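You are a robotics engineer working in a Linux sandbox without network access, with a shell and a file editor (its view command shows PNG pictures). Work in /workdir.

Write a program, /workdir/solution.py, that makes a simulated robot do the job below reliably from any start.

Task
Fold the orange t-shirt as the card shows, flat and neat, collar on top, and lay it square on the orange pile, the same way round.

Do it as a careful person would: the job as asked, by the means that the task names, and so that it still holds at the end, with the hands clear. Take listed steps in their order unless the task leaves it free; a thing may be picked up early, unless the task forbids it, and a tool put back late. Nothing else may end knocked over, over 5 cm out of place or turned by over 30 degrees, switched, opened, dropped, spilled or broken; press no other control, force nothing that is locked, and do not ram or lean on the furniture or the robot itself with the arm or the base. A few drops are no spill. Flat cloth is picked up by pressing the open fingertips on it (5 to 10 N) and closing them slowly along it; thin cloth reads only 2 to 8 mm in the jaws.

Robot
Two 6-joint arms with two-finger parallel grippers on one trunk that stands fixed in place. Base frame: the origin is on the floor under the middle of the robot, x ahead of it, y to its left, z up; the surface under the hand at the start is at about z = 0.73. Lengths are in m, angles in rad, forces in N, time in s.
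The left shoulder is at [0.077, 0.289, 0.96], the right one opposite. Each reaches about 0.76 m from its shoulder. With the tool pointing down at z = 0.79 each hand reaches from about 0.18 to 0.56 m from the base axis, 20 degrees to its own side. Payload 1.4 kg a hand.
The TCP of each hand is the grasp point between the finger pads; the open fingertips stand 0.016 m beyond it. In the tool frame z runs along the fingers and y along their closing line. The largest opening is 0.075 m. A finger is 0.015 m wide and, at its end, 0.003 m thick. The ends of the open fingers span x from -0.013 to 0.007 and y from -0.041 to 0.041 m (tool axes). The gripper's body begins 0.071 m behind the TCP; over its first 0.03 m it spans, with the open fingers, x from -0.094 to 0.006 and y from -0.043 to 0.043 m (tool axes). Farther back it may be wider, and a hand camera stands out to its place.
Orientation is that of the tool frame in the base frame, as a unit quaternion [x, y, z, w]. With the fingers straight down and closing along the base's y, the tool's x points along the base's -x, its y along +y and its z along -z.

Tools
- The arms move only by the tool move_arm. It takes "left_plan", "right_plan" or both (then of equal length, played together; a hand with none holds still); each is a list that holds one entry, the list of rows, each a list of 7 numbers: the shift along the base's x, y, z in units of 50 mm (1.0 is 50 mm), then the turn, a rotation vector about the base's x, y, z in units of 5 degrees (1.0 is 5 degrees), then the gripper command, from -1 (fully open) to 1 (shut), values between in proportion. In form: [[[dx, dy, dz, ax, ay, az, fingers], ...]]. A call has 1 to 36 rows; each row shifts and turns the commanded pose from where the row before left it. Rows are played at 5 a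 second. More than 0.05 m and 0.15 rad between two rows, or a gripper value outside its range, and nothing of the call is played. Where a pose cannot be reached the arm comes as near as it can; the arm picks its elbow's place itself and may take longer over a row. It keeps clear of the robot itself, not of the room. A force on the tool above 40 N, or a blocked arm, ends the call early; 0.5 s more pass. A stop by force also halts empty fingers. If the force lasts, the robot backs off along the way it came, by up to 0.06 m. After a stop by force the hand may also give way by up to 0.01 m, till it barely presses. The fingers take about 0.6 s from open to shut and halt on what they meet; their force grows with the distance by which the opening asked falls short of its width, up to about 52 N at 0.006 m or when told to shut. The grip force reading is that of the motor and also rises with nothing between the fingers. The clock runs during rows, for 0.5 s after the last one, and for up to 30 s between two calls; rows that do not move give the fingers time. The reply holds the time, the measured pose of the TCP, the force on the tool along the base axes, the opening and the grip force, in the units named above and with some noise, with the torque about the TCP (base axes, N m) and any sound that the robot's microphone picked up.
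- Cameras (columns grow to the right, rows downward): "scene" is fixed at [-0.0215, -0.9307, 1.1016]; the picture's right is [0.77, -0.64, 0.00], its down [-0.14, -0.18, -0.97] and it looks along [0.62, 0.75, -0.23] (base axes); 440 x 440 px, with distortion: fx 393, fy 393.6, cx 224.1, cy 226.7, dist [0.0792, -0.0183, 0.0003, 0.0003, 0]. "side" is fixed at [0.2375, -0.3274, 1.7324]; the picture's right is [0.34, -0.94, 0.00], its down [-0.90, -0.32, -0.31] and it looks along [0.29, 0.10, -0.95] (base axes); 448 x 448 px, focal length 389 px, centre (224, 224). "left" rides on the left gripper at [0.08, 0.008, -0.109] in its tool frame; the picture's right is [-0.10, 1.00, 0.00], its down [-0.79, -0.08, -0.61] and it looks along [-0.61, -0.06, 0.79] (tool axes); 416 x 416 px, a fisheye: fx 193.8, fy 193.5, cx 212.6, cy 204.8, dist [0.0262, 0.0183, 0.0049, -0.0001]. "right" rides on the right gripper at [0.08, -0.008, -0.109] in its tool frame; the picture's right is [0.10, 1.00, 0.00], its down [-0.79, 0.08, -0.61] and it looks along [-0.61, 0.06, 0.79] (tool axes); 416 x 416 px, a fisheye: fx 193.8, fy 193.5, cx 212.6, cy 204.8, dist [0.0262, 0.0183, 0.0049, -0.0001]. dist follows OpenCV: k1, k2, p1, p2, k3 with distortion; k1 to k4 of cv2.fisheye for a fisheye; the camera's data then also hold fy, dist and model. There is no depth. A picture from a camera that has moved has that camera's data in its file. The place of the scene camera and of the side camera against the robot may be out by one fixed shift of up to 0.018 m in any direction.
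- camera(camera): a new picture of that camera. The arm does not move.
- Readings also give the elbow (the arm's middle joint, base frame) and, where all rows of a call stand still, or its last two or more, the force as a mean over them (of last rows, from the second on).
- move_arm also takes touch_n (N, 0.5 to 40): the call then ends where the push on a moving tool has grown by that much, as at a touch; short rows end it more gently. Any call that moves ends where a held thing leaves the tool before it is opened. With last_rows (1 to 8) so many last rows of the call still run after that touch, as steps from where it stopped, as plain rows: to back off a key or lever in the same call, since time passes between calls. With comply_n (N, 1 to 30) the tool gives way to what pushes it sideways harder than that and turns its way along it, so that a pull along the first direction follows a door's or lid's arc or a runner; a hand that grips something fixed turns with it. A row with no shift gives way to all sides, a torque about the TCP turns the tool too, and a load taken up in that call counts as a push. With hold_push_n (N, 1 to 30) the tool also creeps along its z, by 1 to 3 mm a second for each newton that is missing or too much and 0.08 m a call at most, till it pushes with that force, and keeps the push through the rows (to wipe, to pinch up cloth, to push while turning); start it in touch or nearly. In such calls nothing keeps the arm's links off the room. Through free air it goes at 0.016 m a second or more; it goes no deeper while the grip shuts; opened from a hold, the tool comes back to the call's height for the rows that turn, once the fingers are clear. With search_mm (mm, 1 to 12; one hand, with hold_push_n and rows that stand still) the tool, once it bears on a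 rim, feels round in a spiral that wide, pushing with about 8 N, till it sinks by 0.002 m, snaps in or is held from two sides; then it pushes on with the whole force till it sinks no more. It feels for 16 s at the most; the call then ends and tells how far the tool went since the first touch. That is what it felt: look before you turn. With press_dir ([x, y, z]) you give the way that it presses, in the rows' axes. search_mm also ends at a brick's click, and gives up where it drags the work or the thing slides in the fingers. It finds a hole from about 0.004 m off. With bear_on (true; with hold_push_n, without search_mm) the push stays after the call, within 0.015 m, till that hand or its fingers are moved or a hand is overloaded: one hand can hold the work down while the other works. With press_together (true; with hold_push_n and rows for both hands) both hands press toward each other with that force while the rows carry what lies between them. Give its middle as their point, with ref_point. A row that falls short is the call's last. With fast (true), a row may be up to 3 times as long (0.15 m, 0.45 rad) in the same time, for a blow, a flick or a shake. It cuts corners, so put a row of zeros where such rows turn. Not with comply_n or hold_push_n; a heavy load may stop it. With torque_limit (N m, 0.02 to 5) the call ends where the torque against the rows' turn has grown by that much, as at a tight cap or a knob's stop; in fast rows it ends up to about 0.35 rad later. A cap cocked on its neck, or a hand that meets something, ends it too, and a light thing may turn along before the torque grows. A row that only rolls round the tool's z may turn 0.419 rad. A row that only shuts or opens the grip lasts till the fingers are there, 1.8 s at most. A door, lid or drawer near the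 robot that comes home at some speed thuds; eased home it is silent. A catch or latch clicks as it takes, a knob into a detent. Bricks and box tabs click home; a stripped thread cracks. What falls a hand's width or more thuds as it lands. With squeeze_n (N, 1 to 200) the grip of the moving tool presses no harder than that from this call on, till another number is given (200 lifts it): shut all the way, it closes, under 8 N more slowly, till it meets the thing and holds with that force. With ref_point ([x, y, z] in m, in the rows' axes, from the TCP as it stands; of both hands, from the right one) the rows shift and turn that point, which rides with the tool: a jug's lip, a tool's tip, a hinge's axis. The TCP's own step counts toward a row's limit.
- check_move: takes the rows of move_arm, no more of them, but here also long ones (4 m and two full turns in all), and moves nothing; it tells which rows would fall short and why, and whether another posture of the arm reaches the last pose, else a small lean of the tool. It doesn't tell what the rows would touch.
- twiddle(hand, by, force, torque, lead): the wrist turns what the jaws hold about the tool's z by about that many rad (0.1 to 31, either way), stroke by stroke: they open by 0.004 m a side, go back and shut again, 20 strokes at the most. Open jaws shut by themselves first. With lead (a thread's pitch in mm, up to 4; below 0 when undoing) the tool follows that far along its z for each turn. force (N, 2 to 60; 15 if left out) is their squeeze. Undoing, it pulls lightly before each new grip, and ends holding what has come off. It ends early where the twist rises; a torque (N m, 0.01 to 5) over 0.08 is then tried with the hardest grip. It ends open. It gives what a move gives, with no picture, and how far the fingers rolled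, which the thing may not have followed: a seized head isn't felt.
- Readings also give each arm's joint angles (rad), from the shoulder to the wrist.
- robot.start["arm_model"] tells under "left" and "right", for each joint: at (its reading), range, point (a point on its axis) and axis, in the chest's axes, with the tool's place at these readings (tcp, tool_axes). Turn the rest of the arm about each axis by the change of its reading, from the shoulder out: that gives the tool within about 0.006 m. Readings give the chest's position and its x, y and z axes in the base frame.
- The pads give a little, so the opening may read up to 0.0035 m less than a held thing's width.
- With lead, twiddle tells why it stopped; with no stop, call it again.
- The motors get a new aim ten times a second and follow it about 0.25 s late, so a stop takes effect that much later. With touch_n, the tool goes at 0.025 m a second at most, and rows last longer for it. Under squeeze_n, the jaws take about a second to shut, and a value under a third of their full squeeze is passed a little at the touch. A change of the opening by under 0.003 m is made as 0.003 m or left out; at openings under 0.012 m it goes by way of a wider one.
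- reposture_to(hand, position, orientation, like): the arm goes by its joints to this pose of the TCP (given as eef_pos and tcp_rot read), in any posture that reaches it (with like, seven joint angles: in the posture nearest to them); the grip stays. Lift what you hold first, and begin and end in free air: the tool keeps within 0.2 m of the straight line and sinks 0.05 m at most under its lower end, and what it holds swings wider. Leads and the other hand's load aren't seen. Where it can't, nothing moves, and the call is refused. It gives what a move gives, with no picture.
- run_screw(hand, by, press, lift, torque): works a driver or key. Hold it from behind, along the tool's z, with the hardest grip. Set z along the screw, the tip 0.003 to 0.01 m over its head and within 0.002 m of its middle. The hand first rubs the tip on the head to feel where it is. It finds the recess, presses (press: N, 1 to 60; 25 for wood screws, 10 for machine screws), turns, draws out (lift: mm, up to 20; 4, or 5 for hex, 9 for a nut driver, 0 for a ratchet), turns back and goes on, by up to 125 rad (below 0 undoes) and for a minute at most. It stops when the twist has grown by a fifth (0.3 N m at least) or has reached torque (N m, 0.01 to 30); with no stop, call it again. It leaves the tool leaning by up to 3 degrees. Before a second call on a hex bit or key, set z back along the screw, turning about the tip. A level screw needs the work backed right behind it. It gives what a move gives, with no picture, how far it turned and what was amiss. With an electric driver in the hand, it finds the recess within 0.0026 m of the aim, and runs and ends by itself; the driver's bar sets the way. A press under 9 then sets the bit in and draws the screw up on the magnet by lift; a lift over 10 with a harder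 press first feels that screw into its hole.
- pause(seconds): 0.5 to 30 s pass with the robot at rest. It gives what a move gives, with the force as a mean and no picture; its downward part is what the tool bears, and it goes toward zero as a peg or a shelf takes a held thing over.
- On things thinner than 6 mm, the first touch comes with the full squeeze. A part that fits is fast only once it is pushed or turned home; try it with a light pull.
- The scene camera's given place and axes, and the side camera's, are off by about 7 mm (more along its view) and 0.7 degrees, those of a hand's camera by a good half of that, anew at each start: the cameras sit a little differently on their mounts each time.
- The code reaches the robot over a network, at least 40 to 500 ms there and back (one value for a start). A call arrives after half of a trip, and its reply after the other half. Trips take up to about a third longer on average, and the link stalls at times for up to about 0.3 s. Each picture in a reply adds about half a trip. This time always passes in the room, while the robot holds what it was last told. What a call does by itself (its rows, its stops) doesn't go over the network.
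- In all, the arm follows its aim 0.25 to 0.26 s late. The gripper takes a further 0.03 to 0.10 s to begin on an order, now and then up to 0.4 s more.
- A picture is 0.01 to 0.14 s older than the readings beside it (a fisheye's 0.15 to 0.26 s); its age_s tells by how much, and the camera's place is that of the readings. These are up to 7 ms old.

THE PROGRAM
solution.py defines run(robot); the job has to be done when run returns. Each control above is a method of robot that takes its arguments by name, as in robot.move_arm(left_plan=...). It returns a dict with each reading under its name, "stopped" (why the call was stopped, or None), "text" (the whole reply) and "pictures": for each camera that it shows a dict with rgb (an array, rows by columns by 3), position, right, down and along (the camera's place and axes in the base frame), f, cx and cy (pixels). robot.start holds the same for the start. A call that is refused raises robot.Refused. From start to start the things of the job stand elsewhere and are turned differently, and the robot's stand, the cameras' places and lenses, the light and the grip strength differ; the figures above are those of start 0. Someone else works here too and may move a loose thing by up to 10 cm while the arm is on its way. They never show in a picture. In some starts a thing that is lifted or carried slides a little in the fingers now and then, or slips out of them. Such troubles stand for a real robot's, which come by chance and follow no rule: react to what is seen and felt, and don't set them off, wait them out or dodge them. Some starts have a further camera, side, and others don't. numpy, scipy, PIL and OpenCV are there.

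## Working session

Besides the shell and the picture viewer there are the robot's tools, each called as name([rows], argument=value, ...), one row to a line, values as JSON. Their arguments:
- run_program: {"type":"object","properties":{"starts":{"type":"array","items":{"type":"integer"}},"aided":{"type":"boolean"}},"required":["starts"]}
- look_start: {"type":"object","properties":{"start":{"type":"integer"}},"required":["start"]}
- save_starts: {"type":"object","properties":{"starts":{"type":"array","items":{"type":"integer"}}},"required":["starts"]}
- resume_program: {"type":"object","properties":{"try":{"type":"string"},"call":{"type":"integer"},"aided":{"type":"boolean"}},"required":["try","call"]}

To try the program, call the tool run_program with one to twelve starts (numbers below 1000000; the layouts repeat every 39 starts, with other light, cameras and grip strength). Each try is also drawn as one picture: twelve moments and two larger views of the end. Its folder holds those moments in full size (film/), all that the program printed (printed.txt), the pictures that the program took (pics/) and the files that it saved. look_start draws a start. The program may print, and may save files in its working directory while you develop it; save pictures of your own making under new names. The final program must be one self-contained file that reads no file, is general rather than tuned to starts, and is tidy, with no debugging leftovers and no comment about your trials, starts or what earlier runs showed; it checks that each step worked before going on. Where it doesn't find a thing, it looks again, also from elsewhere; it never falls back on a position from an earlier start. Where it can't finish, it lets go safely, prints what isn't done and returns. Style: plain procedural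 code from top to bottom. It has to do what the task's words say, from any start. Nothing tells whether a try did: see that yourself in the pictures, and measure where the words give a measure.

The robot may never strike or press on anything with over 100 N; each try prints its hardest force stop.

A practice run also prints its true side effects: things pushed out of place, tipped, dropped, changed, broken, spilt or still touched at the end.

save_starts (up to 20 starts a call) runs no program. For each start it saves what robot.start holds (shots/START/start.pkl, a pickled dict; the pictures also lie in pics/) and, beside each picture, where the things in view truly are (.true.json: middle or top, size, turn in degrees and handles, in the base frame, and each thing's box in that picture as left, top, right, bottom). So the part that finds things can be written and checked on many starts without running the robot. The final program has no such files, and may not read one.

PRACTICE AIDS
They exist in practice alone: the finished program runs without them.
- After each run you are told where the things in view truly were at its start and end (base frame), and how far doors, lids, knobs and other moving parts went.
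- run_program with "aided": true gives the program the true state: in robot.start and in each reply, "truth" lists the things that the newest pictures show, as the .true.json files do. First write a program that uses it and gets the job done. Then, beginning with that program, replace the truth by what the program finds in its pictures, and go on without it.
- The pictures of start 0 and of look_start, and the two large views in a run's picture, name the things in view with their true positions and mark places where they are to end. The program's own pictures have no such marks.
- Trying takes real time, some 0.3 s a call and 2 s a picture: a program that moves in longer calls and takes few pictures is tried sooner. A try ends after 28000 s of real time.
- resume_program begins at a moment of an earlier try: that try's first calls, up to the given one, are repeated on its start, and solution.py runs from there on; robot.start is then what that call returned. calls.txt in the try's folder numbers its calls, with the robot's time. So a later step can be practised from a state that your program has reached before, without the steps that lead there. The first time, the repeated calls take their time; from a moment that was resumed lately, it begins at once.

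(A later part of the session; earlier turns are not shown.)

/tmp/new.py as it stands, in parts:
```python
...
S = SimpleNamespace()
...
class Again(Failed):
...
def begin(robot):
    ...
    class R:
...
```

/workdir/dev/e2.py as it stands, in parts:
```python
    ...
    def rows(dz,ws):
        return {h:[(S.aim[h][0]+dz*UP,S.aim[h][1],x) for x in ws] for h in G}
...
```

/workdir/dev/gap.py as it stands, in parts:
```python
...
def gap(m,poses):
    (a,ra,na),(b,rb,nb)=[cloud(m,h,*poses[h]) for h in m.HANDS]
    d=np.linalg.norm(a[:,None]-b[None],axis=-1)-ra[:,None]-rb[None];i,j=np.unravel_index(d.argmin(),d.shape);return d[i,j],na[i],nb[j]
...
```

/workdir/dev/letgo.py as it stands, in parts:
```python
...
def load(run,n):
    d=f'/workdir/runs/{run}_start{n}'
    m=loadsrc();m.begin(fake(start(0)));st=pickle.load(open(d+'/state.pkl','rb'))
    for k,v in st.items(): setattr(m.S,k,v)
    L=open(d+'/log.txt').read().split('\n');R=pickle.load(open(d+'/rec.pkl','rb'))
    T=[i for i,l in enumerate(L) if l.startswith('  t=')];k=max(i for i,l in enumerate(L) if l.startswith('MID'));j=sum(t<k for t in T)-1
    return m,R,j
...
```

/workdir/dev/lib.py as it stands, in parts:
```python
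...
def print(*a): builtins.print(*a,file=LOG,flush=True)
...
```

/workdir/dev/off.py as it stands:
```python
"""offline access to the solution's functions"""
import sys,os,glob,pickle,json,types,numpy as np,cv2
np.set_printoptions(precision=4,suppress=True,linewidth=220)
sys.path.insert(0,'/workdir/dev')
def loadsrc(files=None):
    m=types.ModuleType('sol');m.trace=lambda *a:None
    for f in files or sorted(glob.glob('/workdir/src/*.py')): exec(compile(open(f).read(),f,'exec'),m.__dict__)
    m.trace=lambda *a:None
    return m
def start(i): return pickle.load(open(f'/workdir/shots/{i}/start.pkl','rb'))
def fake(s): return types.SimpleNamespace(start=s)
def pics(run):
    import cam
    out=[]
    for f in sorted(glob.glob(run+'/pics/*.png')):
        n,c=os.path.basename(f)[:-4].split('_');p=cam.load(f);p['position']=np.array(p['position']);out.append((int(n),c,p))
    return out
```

run_program(starts=[482,488,485,469,493,391,420,283,508,517,530,528], aided=true)

```text
start 482: the program ran to its end; ended at 350 s after 168 calls; force stops 0; side effects: none; picture: runs/040_start482/film.png
truly, at the start (base frame, m): orange t-shirt middle [0.434, 0.0, 0.732], its own corners (two of the hem, then the upper outer ends) [[0.174, 0.182, 0.732], [0.174, -0.182, 0.733], [0.561, -0.275, 0.733], [0.561, 0.274, 0.733]], the middle of its top edge [0.658, 0.0, 0.732], 100% lying open; folded orange t-shirt middle [0.33, -0.386, 0.761], turned -75.0 degrees; folded orange t-shirt middle [0.329, -0.377, 0.74], turned -77.0 degrees
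truly, at the end (base frame, m): orange t-shirt middle [0.309, -0.393, 0.781], its own corners (two of the hem, then the upper outer ends) [[0.403, -0.323, 0.781], [0.412, -0.396, 0.786], [0.311, -0.338, 0.785], [0.355, -0.431, 0.782]], the middle of its top edge [0.427, -0.361, 0.775], 27% lying open; folded orange t-shirt middle [0.332, -0.386, 0.761], turned -75.0 degrees; folded orange t-shirt middle [0.33, -0.377, 0.74], turned -77.0 degrees; small brown beer bottle middle [0.38, 0.553, 0.8], turned -10.0 degrees; small green beer bottle middle [0.467, 0.553, 0.8], turned 60.0 degrees; folding card middle [0.717, -0.421, 0.863], turned -90.0 degrees

start 488: the program ran to its end; ended at 323 s after 167 calls; force stops 0; side effects: none; picture: runs/040_start488/film.png
truly, at the start (base frame, m): orange t-shirt middle [0.434, 0.0, 0.732], its own corners (two of the hem, then the upper outer ends) [[0.174, 0.182, 0.732], [0.174, -0.182, 0.733], [0.561, -0.275, 0.733], [0.561, 0.274, 0.733]], the middle of its top edge [0.658, 0.0, 0.732], 100% lying open; folded orange t-shirt middle [0.325, -0.406, 0.761], turned -92.0 degrees; folded orange t-shirt middle [0.322, -0.404, 0.74], turned -95.0 degrees
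truly, at the end (base frame, m): orange t-shirt middle [0.314, -0.408, 0.781], its own corners (two of the hem, then the upper outer ends) [[0.415, -0.366, 0.781], [0.405, -0.452, 0.776], [0.365, -0.363, 0.787], [0.342, -0.447, 0.781]], the middle of its top edge [0.44, -0.407, 0.773], 29% lying open; folded orange t-shirt middle [0.327, -0.406, 0.761], turned -92.0 degrees; folded orange t-shirt middle [0.324, -0.405, 0.74], turned -95.0 degrees; small brown beer bottle middle [0.38, 0.553, 0.8], turned -10.0 degrees; small green beer bottle middle [0.467, 0.553, 0.8], turned 60.0 degrees; folding card middle [0.717, -0.432, 0.863], turned -91.0 degrees

start 485: the program ran to its end; ended at 317 s after 184 calls; force stops 0; side effects: none; picture: runs/040_start485/film.png
truly, at the start (base frame, m): orange t-shirt middle [0.434, -0.05, 0.732], its own corners (two of the hem, then the upper outer ends) [[0.174, 0.132, 0.732], [0.174, -0.232, 0.733], [0.561, -0.325, 0.733], [0.561, 0.224, 0.733]], the middle of its top edge [0.658, -0.05, 0.732], 100% lying open; folded orange t-shirt middle [0.316, -0.436, 0.761], turned -91.0 degrees; folded orange t-shirt middle [0.313, -0.433, 0.74], turned -93.0 degrees; small brown beer bottle middle [0.38, 0.503, 0.8], turned -10.0 degrees
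truly, at the end (base frame, m): orange t-shirt middle [0.294, -0.434, 0.782], its own corners (two of the hem, then the upper outer ends) [[0.386, -0.395, 0.787], [0.377, -0.478, 0.779], [0.336, -0.387, 0.793], [0.317, -0.472, 0.777]], the middle of its top edge [0.417, -0.428, 0.773], 28% lying open; folded orange t-shirt middle [0.316, -0.436, 0.761], turned -91.0 degrees; folded orange t-shirt middle [0.313, -0.433, 0.74], turned -93.0 degrees; small brown beer bottle middle [0.38, 0.503, 0.8], turned -10.0 degrees; small green beer bottle middle [0.467, 0.503, 0.8], turned 60.0 degrees; small brown beer bottle middle [0.38, 0.589, 0.8], turned -50.0 degrees; small green beer bottle middle [0.467, 0.589, 0.8], turned 20.0 degrees; folding card middle [0.724, -0.475, 0.863], turned -88.0 degrees

start 469: the program ran to its end; ended at 372 s after 169 calls; force stops 0; side effects: none; picture: runs/040_start469/film.png
truly, at the start (base frame, m): orange t-shirt middle [0.434, -0.05, 0.732], its own corners (two of the hem, then the upper outer ends) [[0.174, 0.132, 0.732], [0.174, -0.232, 0.733], [0.561, -0.325, 0.733], [0.561, 0.224, 0.733]], the middle of its top edge [0.658, -0.05, 0.732], 100% lying open; folded orange t-shirt middle [0.351, -0.454, 0.761], turned -69.0 degrees; folded orange t-shirt middle [0.349, -0.448, 0.74], turned -71.0 degrees; small brown beer bottle middle [0.38, 0.503, 0.8], turned -10.0 degrees; small green beer bottle middle [0.467, 0.503, 0.8], turned 60.0 degrees
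truly, at the end (base frame, m): orange t-shirt middle [0.352, -0.446, 0.781], its own corners (two of the hem, then the upper outer ends) [[0.425, -0.386, 0.781], [0.414, -0.451, 0.779], [0.387, -0.382, 0.785], [0.409, -0.472, 0.781]], the middle of its top edge [0.476, -0.408, 0.754], 29% lying open; folded orange t-shirt middle [0.351, -0.454, 0.761], turned -69.0 degrees; folded orange t-shirt middle [0.349, -0.448, 0.74], turned -71.0 degrees; small green beer bottle middle [0.467, 0.503, 0.8], turned 60.0 degrees; folding card middle [0.703, -0.483, 0.863], turned -91.0 degrees
Stopped, because the shirt stands out beyond the pile's edges. Not done: flat and square on the pile.

start 493: the program ran to its end; ended at 334 s after 163 calls; force stops 0; side effects: none; picture: runs/040_start493/film.png
truly, at the start (base frame, m): orange t-shirt middle [0.434, 0.05, 0.732], its own corners (two of the hem, then the upper outer ends) [[0.174, 0.232, 0.732], [0.174, -0.132, 0.733], [0.561, -0.225, 0.733], [0.561, 0.324, 0.733]], the middle of its top edge [0.658, 0.05, 0.732], 100% lying open; folded orange t-shirt middle [0.316, -0.326, 0.761], turned -88.0 degrees; folded orange t-shirt middle [0.313, -0.321, 0.74], turned -91.0 degrees; small brown beer bottle middle [0.38, 0.603, 0.8], turned -10.0 degrees; small green beer bottle middle [0.467, 0.603, 0.8], turned 60.0 degrees
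truly, at the end (base frame, m): orange t-shirt middle [0.302, -0.333, 0.782], its own corners (two of the hem, then the upper outer ends) [[0.409, -0.271, 0.781], [0.407, -0.349, 0.781], [0.326, -0.271, 0.788], [0.337, -0.386, 0.781]], the middle of its top edge [0.42, -0.326, 0.777], 26% lying open; folded orange t-shirt middle [0.319, -0.325, 0.761], turned -89.0 degrees; folded orange t-shirt middle [0.316, -0.321, 0.74], turned -92.0 degrees

start 391: the program ran to its end; ended at 246 s after 154 calls; force stops 0; side effects: none; picture: runs/040_start391/film.png
truly, at the start (base frame, m): orange t-shirt middle [0.434, -0.05, 0.732], its own corners (two of the hem, then the upper outer ends) [[0.174, 0.132, 0.732], [0.174, -0.232, 0.733], [0.561, -0.325, 0.733], [0.561, 0.224, 0.733]], the middle of its top edge [0.658, -0.05, 0.732], 100% lying open; folded orange t-shirt middle [0.351, -0.454, 0.761], turned -69.0 degrees; folded orange t-shirt middle [0.349, -0.448, 0.74], turned -71.0 degrees; small brown beer bottle middle [0.38, 0.503, 0.8], turned -10.0 degrees; small green beer bottle middle [0.467, 0.503, 0.8], turned 60.0 degrees; folding card middle [0.703, -0.483, 0.863], turned -91.0 degrees
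truly, at the end (base frame, m): orange t-shirt middle [0.266, -0.499, 0.783], its own corners (two of the hem, then the upper outer ends) [[0.348, -0.439, 0.826], [0.309, -0.519, 0.835], [0.266, -0.451, 0.813], [0.311, -0.529, 0.785]], the middle of its top edge [0.279, -0.486, 0.831], 19% lying open; folded orange t-shirt middle [0.351, -0.454, 0.761], turned -69.0 degrees; folded orange t-shirt middle [0.349, -0.448, 0.74], turned -71.0 degrees; folding card middle [0.703, -0.483, 0.863], turned -91.0 degrees
Stopped, because a place was out of reach. Not done: turned over onto the pile, flat and square on the pile.

start 420: the program ran to its end; ended at 306 s after 166 calls; force stops 0; side effects: none; picture: runs/040_start420/film.png
truly, at the start (base frame, m): orange t-shirt middle [0.434, -0.05, 0.732], its own corners (two of the hem, then the upper outer ends) [[0.174, 0.132, 0.732], [0.174, -0.232, 0.733], [0.561, -0.325, 0.733], [0.561, 0.224, 0.733]], the middle of its top edge [0.658, -0.05, 0.732], 100% lying open; folded orange t-shirt middle [0.302, -0.434, 0.761], turned -91.0 degrees; folded orange t-shirt middle [0.299, -0.433, 0.74], turned -94.0 degrees
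truly, at the end (base frame, m): orange t-shirt middle [0.283, -0.439, 0.782], its own corners (two of the hem, then the upper outer ends) [[0.4, -0.403, 0.78], [0.384, -0.463, 0.784], [0.32, -0.377, 0.786], [0.311, -0.495, 0.781]], the middle of its top edge [0.404, -0.432, 0.774], 27% lying open; folded orange t-shirt middle [0.302, -0.434, 0.761], turned -91.0 degrees; folded orange t-shirt middle [0.299, -0.433, 0.74], turned -94.0 degrees; small brown beer bottle middle [0.38, 0.503, 0.8], turned -10.0 degrees; small green beer bottle middle [0.467, 0.503, 0.8], turned 60.0 degrees; small brown beer bottle middle [0.38, 0.589, 0.8], turned -50.0 degrees; small green beer bottle middle [0.467, 0.589, 0.8], turned 20.0 degrees

start 283: the program ran to its end; ended at 457 s after 203 calls; force stops 0; side effects: none; picture: runs/040_start283/film.png
truly, at the start (base frame, m): orange t-shirt middle [0.484, -0.1, 0.732], its own corners (two of the hem, then the upper outer ends) [[0.224, 0.082, 0.732], [0.224, -0.282, 0.733], [0.611, -0.374, 0.733], [0.611, 0.174, 0.733]], the middle of its top edge [0.708, -0.1, 0.732], 100% lying open; folded orange t-shirt middle [0.381, -0.475, 0.761], turned -82.0 degrees; folded orange t-shirt middle [0.381, -0.466, 0.74], turned -85.0 degrees
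truly, at the end (base frame, m): orange t-shirt middle [0.373, -0.458, 0.782], its own corners (two of the hem, then the upper outer ends) [[0.478, -0.375, 0.785], [0.48, -0.467, 0.781], [0.351, -0.411, 0.786], [0.394, -0.484, 0.777]], the middle of its top edge [0.486, -0.419, 0.785], 28% lying open; folded orange t-shirt middle [0.38, -0.449, 0.761], turned -71.0 degrees; folded orange t-shirt middle [0.378, -0.44, 0.74], turned -74.0 degrees; small brown beer bottle middle [0.43, 0.453, 0.8], turned -10.0 degrees; small green beer bottle middle [0.517, 0.453, 0.8], turned 60.0 degrees; small brown beer bottle middle [0.43, 0.539, 0.8], turned -50.0 degrees; caddy floor middle [0.31, 0.535, 0.759], turned -90.0 degrees; folding card middle [0.76, -0.518, 0.863], turned -91.0 degrees; small green beer bottle middle [0.517, 0.539, 0.8], turned 20.0 degrees

start 508: the program ran to its end; ended at 317 s after 169 calls; force stops 0; side effects: none; picture: runs/040_start508/film.png
truly, at the start (base frame, m): orange t-shirt middle [0.434, -0.05, 0.732], its own corners (two of the hem, then the upper outer ends) [[0.174, 0.132, 0.732], [0.174, -0.232, 0.733], [0.561, -0.325, 0.733], [0.561, 0.224, 0.733]], the middle of its top edge [0.658, -0.05, 0.732], 100% lying open; folded orange t-shirt middle [0.351, -0.454, 0.761], turned -69.0 degrees; folded orange t-shirt middle [0.349, -0.448, 0.74], turned -71.0 degrees; small brown beer bottle middle [0.38, 0.503, 0.8], turned -10.0 degrees
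truly, at the end (base frame, m): orange t-shirt middle [0.334, -0.46, 0.781], its own corners (two of the hem, then the upper outer ends) [[0.422, -0.399, 0.781], [0.442, -0.445, 0.779], [0.342, -0.391, 0.788], [0.382, -0.49, 0.781]], the middle of its top edge [0.441, -0.404, 0.775], 27% lying open; folded orange t-shirt middle [0.351, -0.454, 0.761], turned -69.0 degrees; folded orange t-shirt middle [0.349, -0.448, 0.74], turned -71.0 degrees; small brown beer bottle middle [0.38, 0.503, 0.8], turned -10.0 degrees; small green beer bottle middle [0.467, 0.503, 0.8], turned 60.0 degrees; folding card middle [0.703, -0.483, 0.863], turned -91.0 degrees; small brown beer bottle middle [0.38, 0.589, 0.8], turned -50.0 degrees

start 517: the program ran to its end; ended at 386 s after 185 calls; force stops 0; side effects: none; picture: runs/040_start517/film.png
truly, at the start (base frame, m): orange t-shirt middle [0.484, -0.1, 0.732], its own corners (two of the hem, then the upper outer ends) [[0.224, 0.082, 0.732], [0.224, -0.282, 0.733], [0.611, -0.375, 0.733], [0.611, 0.174, 0.733]], the middle of its top edge [0.708, -0.1, 0.732], 100% lying open; folded orange t-shirt middle [0.381, -0.475, 0.761], turned -82.0 degrees; small brown beer bottle middle [0.43, 0.453, 0.8], turned -10.0 degrees; folded orange t-shirt middle [0.381, -0.466, 0.74], turned -85.0 degrees; small green beer bottle middle [0.517, 0.453, 0.8], turned 60.0 degrees
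truly, at the end (base frame, m): orange t-shirt middle [0.368, -0.462, 0.781], its own corners (two of the hem, then the upper outer ends) [[0.464, -0.38, 0.782], [0.48, -0.459, 0.779], [0.38, -0.394, 0.788], [0.417, -0.492, 0.782]], the middle of its top edge [0.48, -0.415, 0.782], 28% lying open; folded orange t-shirt middle [0.379, -0.452, 0.761], turned -72.0 degrees; folded orange t-shirt middle [0.378, -0.443, 0.74], turned -75.0 degrees; small brown beer bottle middle [0.43, 0.453, 0.8], turned -10.0 degrees; small green beer bottle middle [0.517, 0.453, 0.8], turned 60.0 degrees; small brown beer bottle middle [0.43, 0.539, 0.8], turned -50.0 degrees; caddy floor middle [0.31, 0.535, 0.759], turned -90.0 degrees; folding card middle [0.76, -0.518, 0.863], turned -91.0 degrees; small green beer bottle middle [0.517, 0.539, 0.8], turned 20.0 degrees

start 530: the program ran to its end; ended at 403 s after 194 calls; force stops 0; side effects: none; picture: runs/040_start530/film.png
truly, at the start (base frame, m): orange t-shirt middle [0.484, -0.1, 0.732], its own corners (two of the hem, then the upper outer ends) [[0.224, 0.082, 0.732], [0.224, -0.282, 0.733], [0.611, -0.375, 0.733], [0.611, 0.174, 0.733]], the middle of its top edge [0.708, -0.1, 0.732], 100% lying open; folded orange t-shirt middle [0.367, -0.486, 0.761], turned -98.0 degrees; folded orange t-shirt middle [0.364, -0.489, 0.74], turned -100.0 degrees
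truly, at the end (base frame, m): orange t-shirt middle [0.356, -0.457, 0.782], its own corners (two of the hem, then the upper outer ends) [[0.46, -0.412, 0.781], [0.465, -0.474, 0.778], [0.367, -0.399, 0.786], [0.383, -0.485, 0.777]], the middle of its top edge [0.477, -0.433, 0.774], 27% lying open; folded orange t-shirt middle [0.362, -0.457, 0.761], turned -83.0 degrees; folded orange t-shirt middle [0.363, -0.449, 0.74], turned -85.0 degrees; small brown beer bottle middle [0.43, 0.453, 0.8], turned -10.0 degrees; small green beer bottle middle [0.517, 0.453, 0.8], turned 60.0 degrees; small brown beer bottle middle [0.43, 0.539, 0.8], turned -50.0 degrees; caddy floor middle [0.31, 0.535, 0.759], turned -90.0 degrees; small green beer bottle middle [0.517, 0.539, 0.8], turned 20.0 degrees; folding card middle [0.768, -0.531, 0.863], turned -93.0 degrees

start 528: the program ran to its end; ended at 446 s after 214 calls; force stops 0; side effects: none; picture: runs/040_start528/film.png
truly, at the start (base frame, m): orange t-shirt middle [0.484, -0.1, 0.732], its own corners (two of the hem, then the upper outer ends) [[0.224, 0.082, 0.732], [0.224, -0.282, 0.733], [0.611, -0.375, 0.733], [0.611, 0.174, 0.733]], the middle of its top edge [0.708, -0.1, 0.732], 100% lying open; folded orange t-shirt middle [0.358, -0.487, 0.761], turned -88.0 degrees; folded orange t-shirt middle [0.356, -0.483, 0.74], turned -90.0 degrees
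truly, at the end (base frame, m): orange t-shirt middle [0.349, -0.467, 0.782], its own corners (two of the hem, then the upper outer ends) [[0.454, -0.397, 0.781], [0.459, -0.493, 0.781], [0.351, -0.408, 0.795], [0.391, -0.495, 0.781]], the middle of its top edge [0.457, -0.439, 0.78], 26% lying open; folded orange t-shirt middle [0.357, -0.463, 0.761], turned -76.0 degrees; folded orange t-shirt middle [0.357, -0.454, 0.74], turned -79.0 degrees; small brown beer bottle middle [0.43, 0.453, 0.8], turned -10.0 degrees; small green beer bottle middle [0.517, 0.453, 0.8], turned 60.0 degrees; small brown beer bottle middle [0.43, 0.539, 0.8], turned -50.0 degrees; caddy floor middle [0.31, 0.535, 0.759], turned -90.0 degrees; small green beer bottle middle [0.517, 0.539, 0.8], turned 20.0 degrees; folding card middle [0.769, -0.51, 0.863], turned -90.0 degrees
```

```bash
cd /workdir; python3 dev/fin.py 040 end2; python3 dev/pw.py 040; grep -H "MID\|OVERH" runs/040_*/log.txt | sed 's/runs.040_start//;s/.log.txt//' | tr '\n' ';'; echo; tail -22 runs/040_start391/log.txt | cut -c1-420
```

```text
482 end2  fold u -126 -138 v  104  -99 | far u   87   75 v   93 -105 | neck   98   0   4 | top 30 | hem u   85   75 z  10 | yaw  14 8.1 7.3 A0 S0 
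283 end2  fold u -102 -129 v  106  -98 | far u  125   95 v   78 -114 | neck  110  -6  14 | top 32 | hem u  117   89 z   6 | yaw   8 7.0 8.0 A0 S0 
517 end2  fold u -116 -125 v   98 -104 | far u   92   89 v  103 -118 | neck  107   4  11 | top 27 | hem u  103   94 z   8 | yaw   8 7.3 8.6 A0 S0 
391  -
469 end2  fold u  -93 -126 v  117  -78 | far u  147  121 v   87  -93 | neck  133  -2 -17 | top 28 | hem u   93   60 z   8 | yaw  21 7.8 8.1 A0 S2 
508 end2  fold u -123 -124 v   98 -101 | far u   82   89 v  109 -103 | neck  102  14   4 | top 25 | hem u   86   88 z   8 | yaw  21 7.2 8.0 A0 S2 
485 end2  fold u -133 -122 v  102 -101 | far u   88  100 v  105  -97 | neck  101  10   2 | top 28 | hem u   69   62 z   6 | yaw  -1 8.7 8.1 A0 S1 
488 end2  fold u -115 -122 v  107 -107 | far u   93  106 v   99 -107 | neck  113   3   2 | top 27 | hem u   87   80 z   5 | yaw  -2 8.2 6.8 A0 S0 
528 end2  fold u -102 -122 v   99  -94 | far u  106  102 v   96 -111 | neck  103  -1   9 | top 31 | hem u  110   92 z  10 | yaw   2 8.6 7.6 A1 S0 
530 end2  fold u -105 -117 v   99  -98 | far u  113  109 v   93  -90 | neck  117  10   3 | top 31 | hem u  103  100 z   6 | yaw  -8 8.4 6.7 A0 S0 
493 end2  fold u -106 -116 v   84 -116 | far u   86  102 v  105  -98 | neck  101  -3   6 | top 32 | hem u   91   88 z  10 | yaw   2 6.8 6.8 A0 S0 
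420 end2  fold u -121 -127 v   94 -103 | far u   86   92 v   95  -94 | neck  102   4   3 | top 27 | hem u   97   82 z   9 | yaw  -1 7.6 7.9 A0 S0 
040  283  18  32 239 P 070/22 080/18 | H 070 080 | H 068 080 | H 068 080
040  391  43  41 250 S:left | P 080/16 082/23 | S:force
040  420  26  37 241 P 076/22 079/17 | H 076 076
040  469  43  60 252 S:left | S:left | P 078/49 081/16 | H 076 081
040  482  34  31 236 P 081/19 073/28 | H 081 073
040  485  47  68 250 S:left | P 087/22 081/55 | H 087 081 | H 087 081 | H 084 081
040  488  38  47 240 P 082/21 068/20 | H 082 068
040  493  25  32 241 P 068/48 068/39 | H 068 068
040  508  35  33 243 S:left | S:left | P 072/27 080/21 | H 072 080
040  517  24  33 241 P 073/26 086/18 | H 070 086
040  528  16  26 231 A 050/52 086/28 | P 086/25 076/50 | H 083 076 | H 083 076
040  530  31  33 244 P 084/58 067/58 | H 084 067
283:MID mid0 0.0130 -0.0090;283:MID mid1 0.0080 -0.0060;283:MID mid2 0.0050 -0.0020;283:OVERHANG 0.0175;420:MID mid0 -0.0010 -0.0072;420:OVERHANG 0.0135;469:MID mid0 -0.0060 -0.0012;469:OVERHANG 0.0335;482:MID mid0 -0.0030 -0.0082;482:OVERHANG 0.0175;485:MID mid0 -0.0030 0.0112;485:MID mid1 -0.0080 0.0002;485:MID mid2 -0.0020 -0.0008;485:OVERHANG 0.0175;488:MID mid0 -0.0000 0.0011;488:OVERHANG 0.0175;493:MID mid0 0.0020 0.0032;493:OVERHANG 0.0100;508:MID mid0 -0.0010 -0.0021;508:OVERHANG 0.0135;517:MID mid0 0.0060 -0.0031;517:OVERHANG 0.0135;528:MID mid0 -0.0030 0.0120;528:MID mid1 -0.0040 -0.0060;528:OVERHANG 0.0100;530:MID mid0 -0.0020 0.0088;530:OVERHANG 0.0135;
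SEE round guess [ 0.415  -0.05    0.2182] found [ 0.4199 -0.0491  0.1754]
   truth {'centre': [0.426, -0.049, 0.74], 'corners': [[0.322, -0.169, 0.743], [0.551, -0.127, 0.742], [0.521, 0.071, 0.74], [0.29, 0.031, 0.734]], 'top_z': 0.763, 'own_corners': [[0.326, -0.011, 0.74], [0.338, -0.092, 0.739], [0.367, 0.001, 0.735], [0.398, -0.11, 0.739]], 'lies_open': 0.29, 'neck': [0.293, -0.073, 0.732], 'snap': 'round'}
   pile round [0.351, -0.454, 0.761] -69.0
  t=199.2 w=1130 l [0.3613 0.252  0.9486] err[ 1  2 -1] F[4 1 3] w0.0750 g0 
  t=203.6 w=1133 r [ 0.4049 -0.4562  0.9857] err[-4 -3  1] F[-6  2 -4] w0.0750 g0 
  t=207.8 w=1139 r [ 0.3457 -0.5108  0.9818] err[-3  2 -3] F[ 4 -3  2] w0.0750 g0 
  spot [ 0.35   -0.45    0.3491] cover 0.64
PILE [ 0.3493 -0.4531  0.3409]
  t=210.7 w=1143 r [ 0.3317 -0.1396  0.9261] err[-7 -2 -4] F[0 0 2] w0.0750 g0 
  t=213.3 w=1146 l [0.3085 0.0067 0.8138] err[-5  2 -3] F[ 1 -1  2] w0.0750 g0 r [ 0.335  -0.1373  0.8128] err[-3  0 -4] F[0 0 2] w0.0750 g0 
AGREE turn_over_onto_pile 0.995
  t=215.2 w=1157 l [0.3074 0.009  0.746 ] err[-6  5 -4] F[0 0 2] w0.0750 g0 r [ 0.3337 -0.1394  0.7479] err[-5 -2 -2] F[1 1 2] w0.0750 g0 
  t=216.3 w=1166 l [0.3125 0.0053 0.7478] err[-1  1 -2] F[-2  2  1] w0.0750 g0 r [ 0.3338 -0.1384  0.7465] err[-5 -1 -3] F[-4  0  2] w0.0750 g0 
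  t=218.0 w=1184 l [ 0.3175 -0.0012  0.7389] err[ 4 -6  2] F[-3  4 11] w0.0750 g0 r [ 0.336  -0.1378  0.7381] err[-2 -1  1] F[-3 -4 15] w0.0750 g0 
  t=226.4 w=1295 l [ 0.3231 -0.0032  0.7385] err[10 -8  1] F[-2  2  7] w0.0084 g19 r [ 0.3516 -0.1318  0.7396] err[13  5  3] F[-1 -1  8] w0.0084 g24 
  t=228.1 w=1325 l [ 0.3234 -0.0034  0.7525] err[ 0  0 -4] F[ 0 -1 -3] w0.0080 g16 r [ 0.3511 -0.1323  0.7554] err[ 0  0 -2] F[-2  0 -3] w0.0082 g23 
PINCH turn_over_onto_pile ['0.0080', '0.0082']
  t=235.7 w=1423 l [ 0.1846 -0.4313  0.9712] err[  6   3 -28] F[-3  9 -1] w0.0080 g16 r [ 0.2205 -0.5573  0.9892] err[-3  5 -6] F[-1  6 -4] w0.0084 g23 
STOP 237.0 stopped in row 3 (left hand): the arm was blocked (arm near the other arm); the commanded pose is now the measured one
  t=240.6 w=1483 l [ 0.1833 -0.4393  0.9838] err[  2   3 -13] F[ 2 -6 -2] w0.0080 g16 r [ 0.224  -0.5606  0.9911] err[-2 10 -2] F[-2  6 -3] w0.0084 g23  left hand out of reach, approached as far as the arm can: row 1 (row 1: the arm would meet the other arm; short by 0.018 m and 0.087 rad) right hand out of reach, approached as far as the arm can: row 1 (row 1: the arm would meet the other arm; short by 0.009 m and 0
  t=243.5 w=1536 l [ 0.2936 -0.4369  0.8467] err[-6  2 17] F[-4  9  3] w0.0080 g16 r [ 0.3005 -0.5619  0.8304] err[ 1 -1  0] F[0 0 2] w0.0082 g23 
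  t=246.4 w=1577 l [ 0.2892 -0.4379  0.9444] err[-4 -1 24] F[ 4 -9 -2] w0.0750 g0 r [ 0.3075 -0.5774  0.9157] err[  7 -15  -4] F[ 0  1 -2] w0.0750 g0 
```

```bash
cd /workdir; tail -23 runs/040_start469/log.txt | cut -c1-330
```

```text
PINCH turn_over_onto_pile ['0.0078', '0.0081']
  t=289.9 w=1564 l [ 0.1847 -0.4257  0.9779] err[  7   7 -21] F[-3  8 -2] w0.0076 g50 r [ 0.2195 -0.555   0.9894] err[-4  7 -6] F[-2  5 -4] w0.0081 g16 
  t=292.6 w=1602 l [ 0.1848 -0.4384  0.9826] err[  5   1 -14] F[ 0 -1  0] w0.0076 g49 r [ 0.2233 -0.5627  0.988 ] err[-3  7 -5] F[-3  6 -3] w0.0081 g16 
  t=294.0 w=1617 l [ 0.1841 -0.4391  0.9844] err[  4   1 -13] F[-2  6  0] w0.0076 g50 r [ 0.2236 -0.5638  0.9878] err[-3  6 -5] F[-2  5 -1] w0.0081 g16 
HOLD turn_over_onto_pile ['0.0076', '0.0081']
   truth {'centre': [0.195, -0.509, 0.899], 'corners': [[0.219, -0.605, 0.859], [0.257, -0.585, 0.807], [0.19, -0.41, 0.96], [0.15, -0.438, 0.919]], 'top_z': 1.014, 'own_corners': [[0.177, -0.444, 0.99], [0.206, -0.52, 0.976], [0.159, -0.461, 0.94], [0.217, -0.538, 0.946]], 'lies_open': 0.07, 'neck': [0.179, -0.495, 0.988], 'sna
   pile carry0 [0.351, -0.454, 0.761] -69.0
  t=300.1 w=1707 l [ 0.3807 -0.3724  0.8079] err[-4 -5 14] F[-5  7  3] w0.0076 g50 r [ 0.4143 -0.4943  0.791 ] err[-13   4  -3] F[-6  3  4] w0.0083 g17 
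MID mid0 -0.0060 -0.0012
   truth {'centre': [0.325, -0.459, 0.787], 'corners': [[0.255, -0.586, 0.772], [0.427, -0.524, 0.776], [0.362, -0.341, 0.8], [0.201, -0.393, 0.781]], 'top_z': 0.825, 'own_corners': [[0.378, -0.381, 0.818], [0.397, -0.45, 0.791], [0.349, -0.4, 0.788], [0.373, -0.479, 0.781]], 'lies_open': 0.22, 'neck': [0.373, -0.436, 0.808], 's
   pile mid0 [0.351, -0.454, 0.761] -69.0
  t=306.6 w=1816 l [ 0.4614 -0.336   0.8425] err[ -4   0 -11] F[ 4 -5 -2] w0.0498 g0 r [ 0.5105 -0.4685  0.8513] err[ 2  1 -6] F[ 6 -5  2] w0.0495 g0 
  t=310.8 w=1831 l [0.3602 0.1996 0.9718] err[0 0 2] F[3 0 2] w0.0498 g0 
  t=321.6 w=1876 r [ 0.4657 -0.366   0.8382] err[ 5 -4 -3] F[ 0  0 -2] w0.0465 g0 
  t=335.0 w=1963 r [ 0.3048 -0.5619  0.8281] err[ 1 -8 -3] F[ 0  1 -1] w0.0437 g0 
  t=347.4 w=2031 r [ 0.3714 -0.5354  0.8282] err[ 5 -4 -3] F[ 0  0 -1] w0.0437 g0 
  t=359.9 w=2092 r [ 0.434  -0.5111  0.8279] err[ 1 -4 -3] F[ 0  1 -2] w0.0437 g0 
   truth {'centre': [0.352, -0.446, 0.781], 'corners': [[0.261, -0.572, 0.786], [0.497, -0.498, 0.762], [0.457, -0.32, 0.775], [0.222, -0.378, 0.787]], 'top_z': 0.799, 'own_corners': [[0.425, -0.386, 0.781], [0.414, -0.451, 0.779], [0.387, -0.382, 0.785], [0.409, -0.472, 0.781]], 'lies_open': 0.29, 'neck': [0.476, -0.408, 0.754]
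   pile end2 [0.351, -0.454, 0.761] -69.0
  t=364.5 w=2097 r [ 0.4072 -0.4531  0.981 ] err[-2 -1 -4] F[ 5 -2  2] w0.0745 g0 
  t=369.7 w=2101 r [ 0.3454 -0.5127  0.9795] err[-4  0 -6] F[ 4 -3  2] w0.0745 g0 
OVERHANG 0.0335
  t=372.2 w=2104 l [0.3529 0.2056 0.9691] err[0 0 0] F[ 1 -1 -1] w0.0748 g0 r [ 0.3444 -0.512   0.979 ] err[-1  1  0] F[ 4 -4  2] w0.0745 g0 
```

```bash
cd /workdir; cat dev/gap.py; cat dev/mkres.py; ls runs/040_start469/film runs/040_start469/*.jpg | tail -20; grep -n "" runs/040_start469/calls.txt | sed -n '138,160p'; python3 - <<'EOF'
import cv2,numpy as np,glob
d='/workdir/runs/040_start469/'
F=[glob.glob(d+'v*_carry0_scene.jpg')[0],glob.glob(d+'v*_mid0_scene.jpg')[0],glob.glob(d+'v*_end2_scene.jpg')[0]]
ims=[cv2.resize(cv2.imread(f),(620,620),interpolation=cv2.INTER_CUBIC) for f in F]
cv2.imwrite('/tmp/a.png',np.hstack(ims))
EOF
```

```text
import sys;sys.path.insert(0,'/workdir/dev')
from off import *
from scipy.spatial.transform import Rotation as Rot
def cloud(m,h,p,R):
    P=m.chain(h,p,R)[0];out=[]
    segs=[(P[1],P[2],0.04,'upper'),(P[2],P[3],0.04,'fore'),(P[3],P[4],0.04,'link'),(P[4],p+R@[-0.044,0,-0.09],0.04,'body'),(p+R@[-0.075,0,-0.085],p+R@[-0.015,0,-0.085],0.035,'rail'),(p+R@[-0.02,0,-0.06],p+R@[0,0,0.005],0.012,'finger'),(p+R@[0,0,-0.11],p+R@[0.08,0,-0.115],0.02,'cam')]
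    pts=np.vstack([np.linspace(a,b,8) for a,b,_,_ in segs]);return pts,np.repeat([s[2] for s in segs],8),np.repeat([s[3] for s in segs],8)
def gap(m,poses):
    (a,ra,na),(b,rb,nb)=[cloud(m,h,*poses[h]) for h in m.HANDS]
    d=np.linalg.norm(a[:,None]-b[None],axis=-1)-ra[:,None]-rb[None];i,j=np.unravel_index(d.argmin(),d.shape);return d[i,j],na[i],nb[j]
if __name__=='__main__':
    m=loadsrc()
    for d in sorted(glob.glob('/workdir/runs/%s_start*'%sys.argv[1])):
        n=int(d.split('start')[1]);m.begin(fake(start(n%39)));R=pickle.load(open(d+'/rec.pkl','rb'));ok=[];bad=[]
        for aim,r in R:
            g=gap(m,{h:(np.array(r[h+'_eef_pos']),Rot.from_quat(r[h+'_tcp_rot']).as_matrix()) for h in m.HANDS})
            (bad if 'meet' in r['text'] else ok).append((round(g[0],3),g[1],g[2],round(r['time'])))
        print(n,'ok',[' '.join(map(str,x)) for x in sorted(ok)[:3]],'| meet',[' '.join(map(str,x)) for x in bad[:4]])
"""mkres.py RUNDIR time: STATE for a resume after the move that ended at that time"""
import sys,pickle,numpy as np
d=sys.argv[1];s=pickle.load(open(d+'/state.pkl','rb'));R=pickle.load(open(d+'/rec.pkl','rb'))
s['aim']=min(R,key=lambda r:abs(r[1]['time']-float(sys.argv[2])))[0]
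def L(x): return {k:L(v) for k,v in x.items()} if isinstance(x,dict) else [L(v) for v in x] if isinstance(x,tuple) else np.round(x,7).tolist()
print('STATE=',L(s))
runs/040_start469/v16_round_scene.jpg
runs/040_start469/v17_round.jpg
runs/040_start469/v18_round_scene.jpg
runs/040_start469/v19_carry0_scene.jpg
runs/040_start469/v20_mid0_scene.jpg
runs/040_start469/v21_end2_scene.jpg

runs/040_start469/film:
00_0s.png
01_25s.png
02_44s.png
03_68s.png
04_92s.png
05_121s.png
06_146s.png
07_180s.png
08_213s.png
09_251s.png
10_302s.png
11_372s.png
138:138 269.5 s camera
139:139 270.1 s camera
140:140 272.1 s move_arm
141:141 274.1 s move_arm
142:142 276.5 s move_arm
143:143 278.7 s move_arm
144:144 280.2 s move_arm
145:145 282.3 s move_arm
146:146 289.9 s move_arm
147:147 292.6 s move_arm
148:148 294.0 s move_arm
149:149 294.5 s camera
150:150 300.1 s move_arm
151:151 300.5 s camera
152:152 301.1 s camera
153:153 301.8 s camera
154:154 306.6 s move_arm
155:155 310.8 s move_arm
156:156 319.0 s move_arm
157:157 321.6 s move_arm
158:158 329.9 s move_arm
159:159 335.0 s move_arm
160:160 343.2 s move_arm
```

View /tmp/a.png

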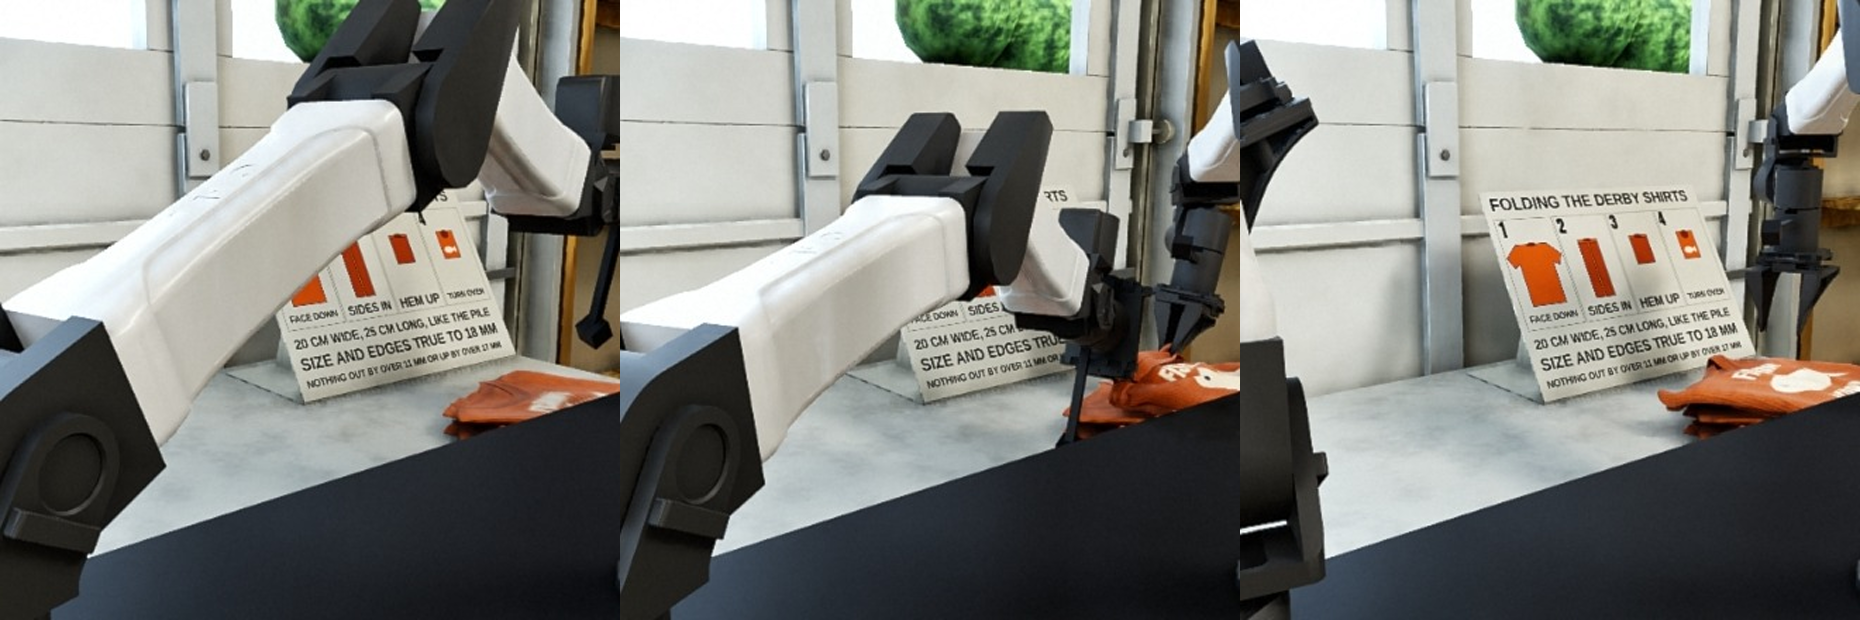

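```bash
cd /workdir; cat > dev/gap2.py <<'EOF'
from gap import *
import re
m=loadsrc();m.begin(fake(start(0)));rows=[]
for run in sys.argv[1:]:
  for d in sorted(glob.glob('/workdir/runs/%s_start*'%run)):
    L=open(d+'/log.txt').read().split('\n');R=pickle.load(open(d+'/rec.pkl','rb'));st=pickle.load(open(d+'/state.pkl','rb'))
    T=[i for i,l in enumerate(L) if l.startswith('  t=')];k=[i for i,l in enumerate(L) if l.startswith('PINCH turn_over')]
    if not k: continue
    j=sum(t<k[-1] for t in T);out=[]
    for i in(j,j+1):
        aim,r=R[i];P={h:(np.array(r[h+'_eef_pos']),Rot.from_quat(r[h+'_tcp_rot']).as_matrix()) for h in m.HANDS}
        g=gap(m,P);ga=gap(m,aim);out.append('%5.0f %5.0f %s %s F%s'%(1e3*g[0],1e3*ga[0],g[1],re.findall(r'err\[[^\]]*\]',L[T[i]])[0].ljust(16),np.round(r['left_force']).astype(int)))
    rows.append((g[0],d[-12:],np.round(st['pile'],3),*out,np.round(P['left'][0],3)))
for r in sorted(rows,key=lambda r:r[0])[:26]: print(*r[1:])
print(m.S.base)
EOF
cd dev; python3 gap2.py 028 034 036 039 040
```

```text
040_start391 [ 0.349 -0.453  0.341]    33    31 rail err[  6   3 -28] F[-3  9 -1]    14    14 rail err[  2   3 -13] F[ 2 -6 -2] [ 0.181 -0.432  0.989]
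036_start430 [ 0.349 -0.453  0.342]    28    27 rail err[  5   9 -30] F[-2  8  0]    17    16 rail err[  5   6 -14] F[0 6 0] [ 0.168 -0.43   0.991]
036_start446 [ 0.313 -0.437 -0.032]    39    35 rail err[ 1  2 -4]    F[-2  9 -3]    27    23 rail err[ 0 -2  5]    F[-3  9 -3] [ 0.168 -0.36   1.002]
036_start452 [ 0.361 -0.462  0.093]    44    40 rail err[  0   4 -12] F[-2  6 -2]    30    24 rail err[ -1   1 -13] F[  3 -10   0] [ 0.175 -0.397  0.997]
039_start469 [ 0.35  -0.453  0.338]    34    31 rail err[  8   6 -20] F[0 1 1]    31    24 rail err[  4   0 -10] F[-2  7 -1] [ 0.184 -0.429  0.992]
040_start469 [ 0.349 -0.452  0.343]    32    29 rail err[  7   7 -21] F[-3  8 -2]    31    29 rail err[  5   1 -14] F[ 0 -1  0] [ 0.183 -0.429  0.987]
034_start289 [ 0.364 -0.439 -0.053]    32    30 rail err[ 0  1 -7]    F[-2  9 -4]    32    26 rail err[  2   0 -15] F[ 2 -7  1] [ 0.177 -0.366  1.022]
036_start459 [ 0.3   -0.439 -0.034]    30    29 rail err[-5  4 -7]    F[-1  7 -2]    32    33 body err[ 1 -1  1]    F[-2  9 -3] [ 0.17  -0.361  0.999]
040_start508 [ 0.348 -0.451  0.343]    33    30 rail err[  7   7 -28] F[-1  7 -1]    32    28 rail err[ 4  1 -8]    F[-2  7  0] [ 0.184 -0.432  0.993]
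034_start274 [ 0.347 -0.452  0.337]    32    29 rail err[  6   2 -17] F[-3  8 -3]    33    31 rail err[ 5  0 -7]    F[ 1 -2  2] [ 0.185 -0.43   0.999]
040_start420 [ 0.301 -0.439 -0.043]    34    31 rail err[ 0  4 -7]    F[-1  8 -2]    34    32 body err[ 1 -1 -5]    F[ 1 -8  0] [ 0.171 -0.363  1.001]
039_start498 [ 0.299 -0.438 -0.043]    35    32 body err[-1  5 -9]    F[-2  7 -2]    35    31 body err[ 2 -3  4]    F[-1  9 -3] [ 0.173 -0.362  1.009]
034_start381 [ 0.301 -0.438 -0.049]    37    35 rail err[-2  3 -5]    F[-2  7 -2]    36    32 body err[-1  0  0]    F[-2  9 -3] [ 0.17  -0.356  1.014]
028_start342 [ 0.301 -0.439 -0.043]    38    34 body err[ 1  3 -6]    F[-1  9 -3]    36    31 body err[ 1 -1 -5]    F[ 2 -8  2] [ 0.172 -0.361  1.006]
040_start485 [ 0.313 -0.437 -0.042]    41    37 rail err[ 0  2 -7]    F[-2  8 -2]    39    36 rail err[ 0  2 -1]    F[ 0 -3  1] [ 0.178 -0.356  1.003]
039_start485 [ 0.313 -0.436 -0.038]    41    36 rail err[ 1  3 -7]    F[-2  8 -3]    40    33 rail err[ 2 -1  2]    F[ 2 -6  1] [ 0.179 -0.357  1.009]
039_start491 [ 0.359 -0.464  0.115]    40    34 rail err[ -1   5 -25] F[-2  5  0]    40    40 rail err[ 3  1 -3]    F[-1  5 -1] [ 0.188 -0.402  1.005]
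040_start482 [ 0.329 -0.39   0.249]    42    38 rail err[ 3  4 -9]    F[-2  8 -3]    41    39 rail err[3 0 0]       F[ 2 -4  2] [ 0.181 -0.347  0.993]
036_start443 [ 0.328 -0.389  0.238]    44    40 rail err[ 3  2 -7]    F[-3  8 -2]    41    37 rail err[ 2 -2 -1]    F[-3  9 -3] [ 0.182 -0.346  0.993]
034_start374 [ 0.36  -0.459  0.137]    41    37 rail err[ -1   9 -25] F[-1  5 -1]    42    43 rail err[ 3  2 -7]    F[-2  3  0] [ 0.19  -0.398  1.003]
039_start482 [ 0.329 -0.39   0.248]    43    44 rail err[-1  2 -5]    F[-2  8 -3]    42    44 rail err[ 0  1 -4]    F[ 1 -8  1] [ 0.18  -0.344  1.004]
040_start530 [ 0.361 -0.461  0.089]    42    37 rail err[  4   3 -10] F[-2  8 -2]    42    37 rail err[ 4  0 -4]    F[ 2 -5  1] [ 0.191 -0.394  1.013]
036_start441 [ 0.312 -0.376 -0.004]    46    43 rail err[ 1  3 -5]    F[-1  6 -2]    43    39 rail err[ 0  3 -8]    F[-2  7 -3] [ 0.163 -0.303  0.994]
028_start335 [ 0.361 -0.461  0.109]    41    38 rail err[ -1   4 -12] F[-2  8 -2]    43    46 rail err[ 2  1 -1]    F[0 0 1] [ 0.19  -0.395  1.005]
028_start296 [ 0.361 -0.46   0.077]    41    41 rail err[ -4   7 -15] F[ 0 -1  0]    43    48 rail err[ 0  1 -4]    F[ 0 -1  2] [ 0.189 -0.388  1.012]
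039_start480 [ 0.313 -0.375  0.   ]    49    44 rail err[ 3  3 -8]    F[-2  6 -2]    44    38 rail err[ 0  2 -5]    F[-2  7 -2] [ 0.164 -0.304  1.006]
{'left': array([0.06  , 0.3001, 0.96  ]), 'right': array([ 0.06  , -0.2999,  0.96  ])}
```

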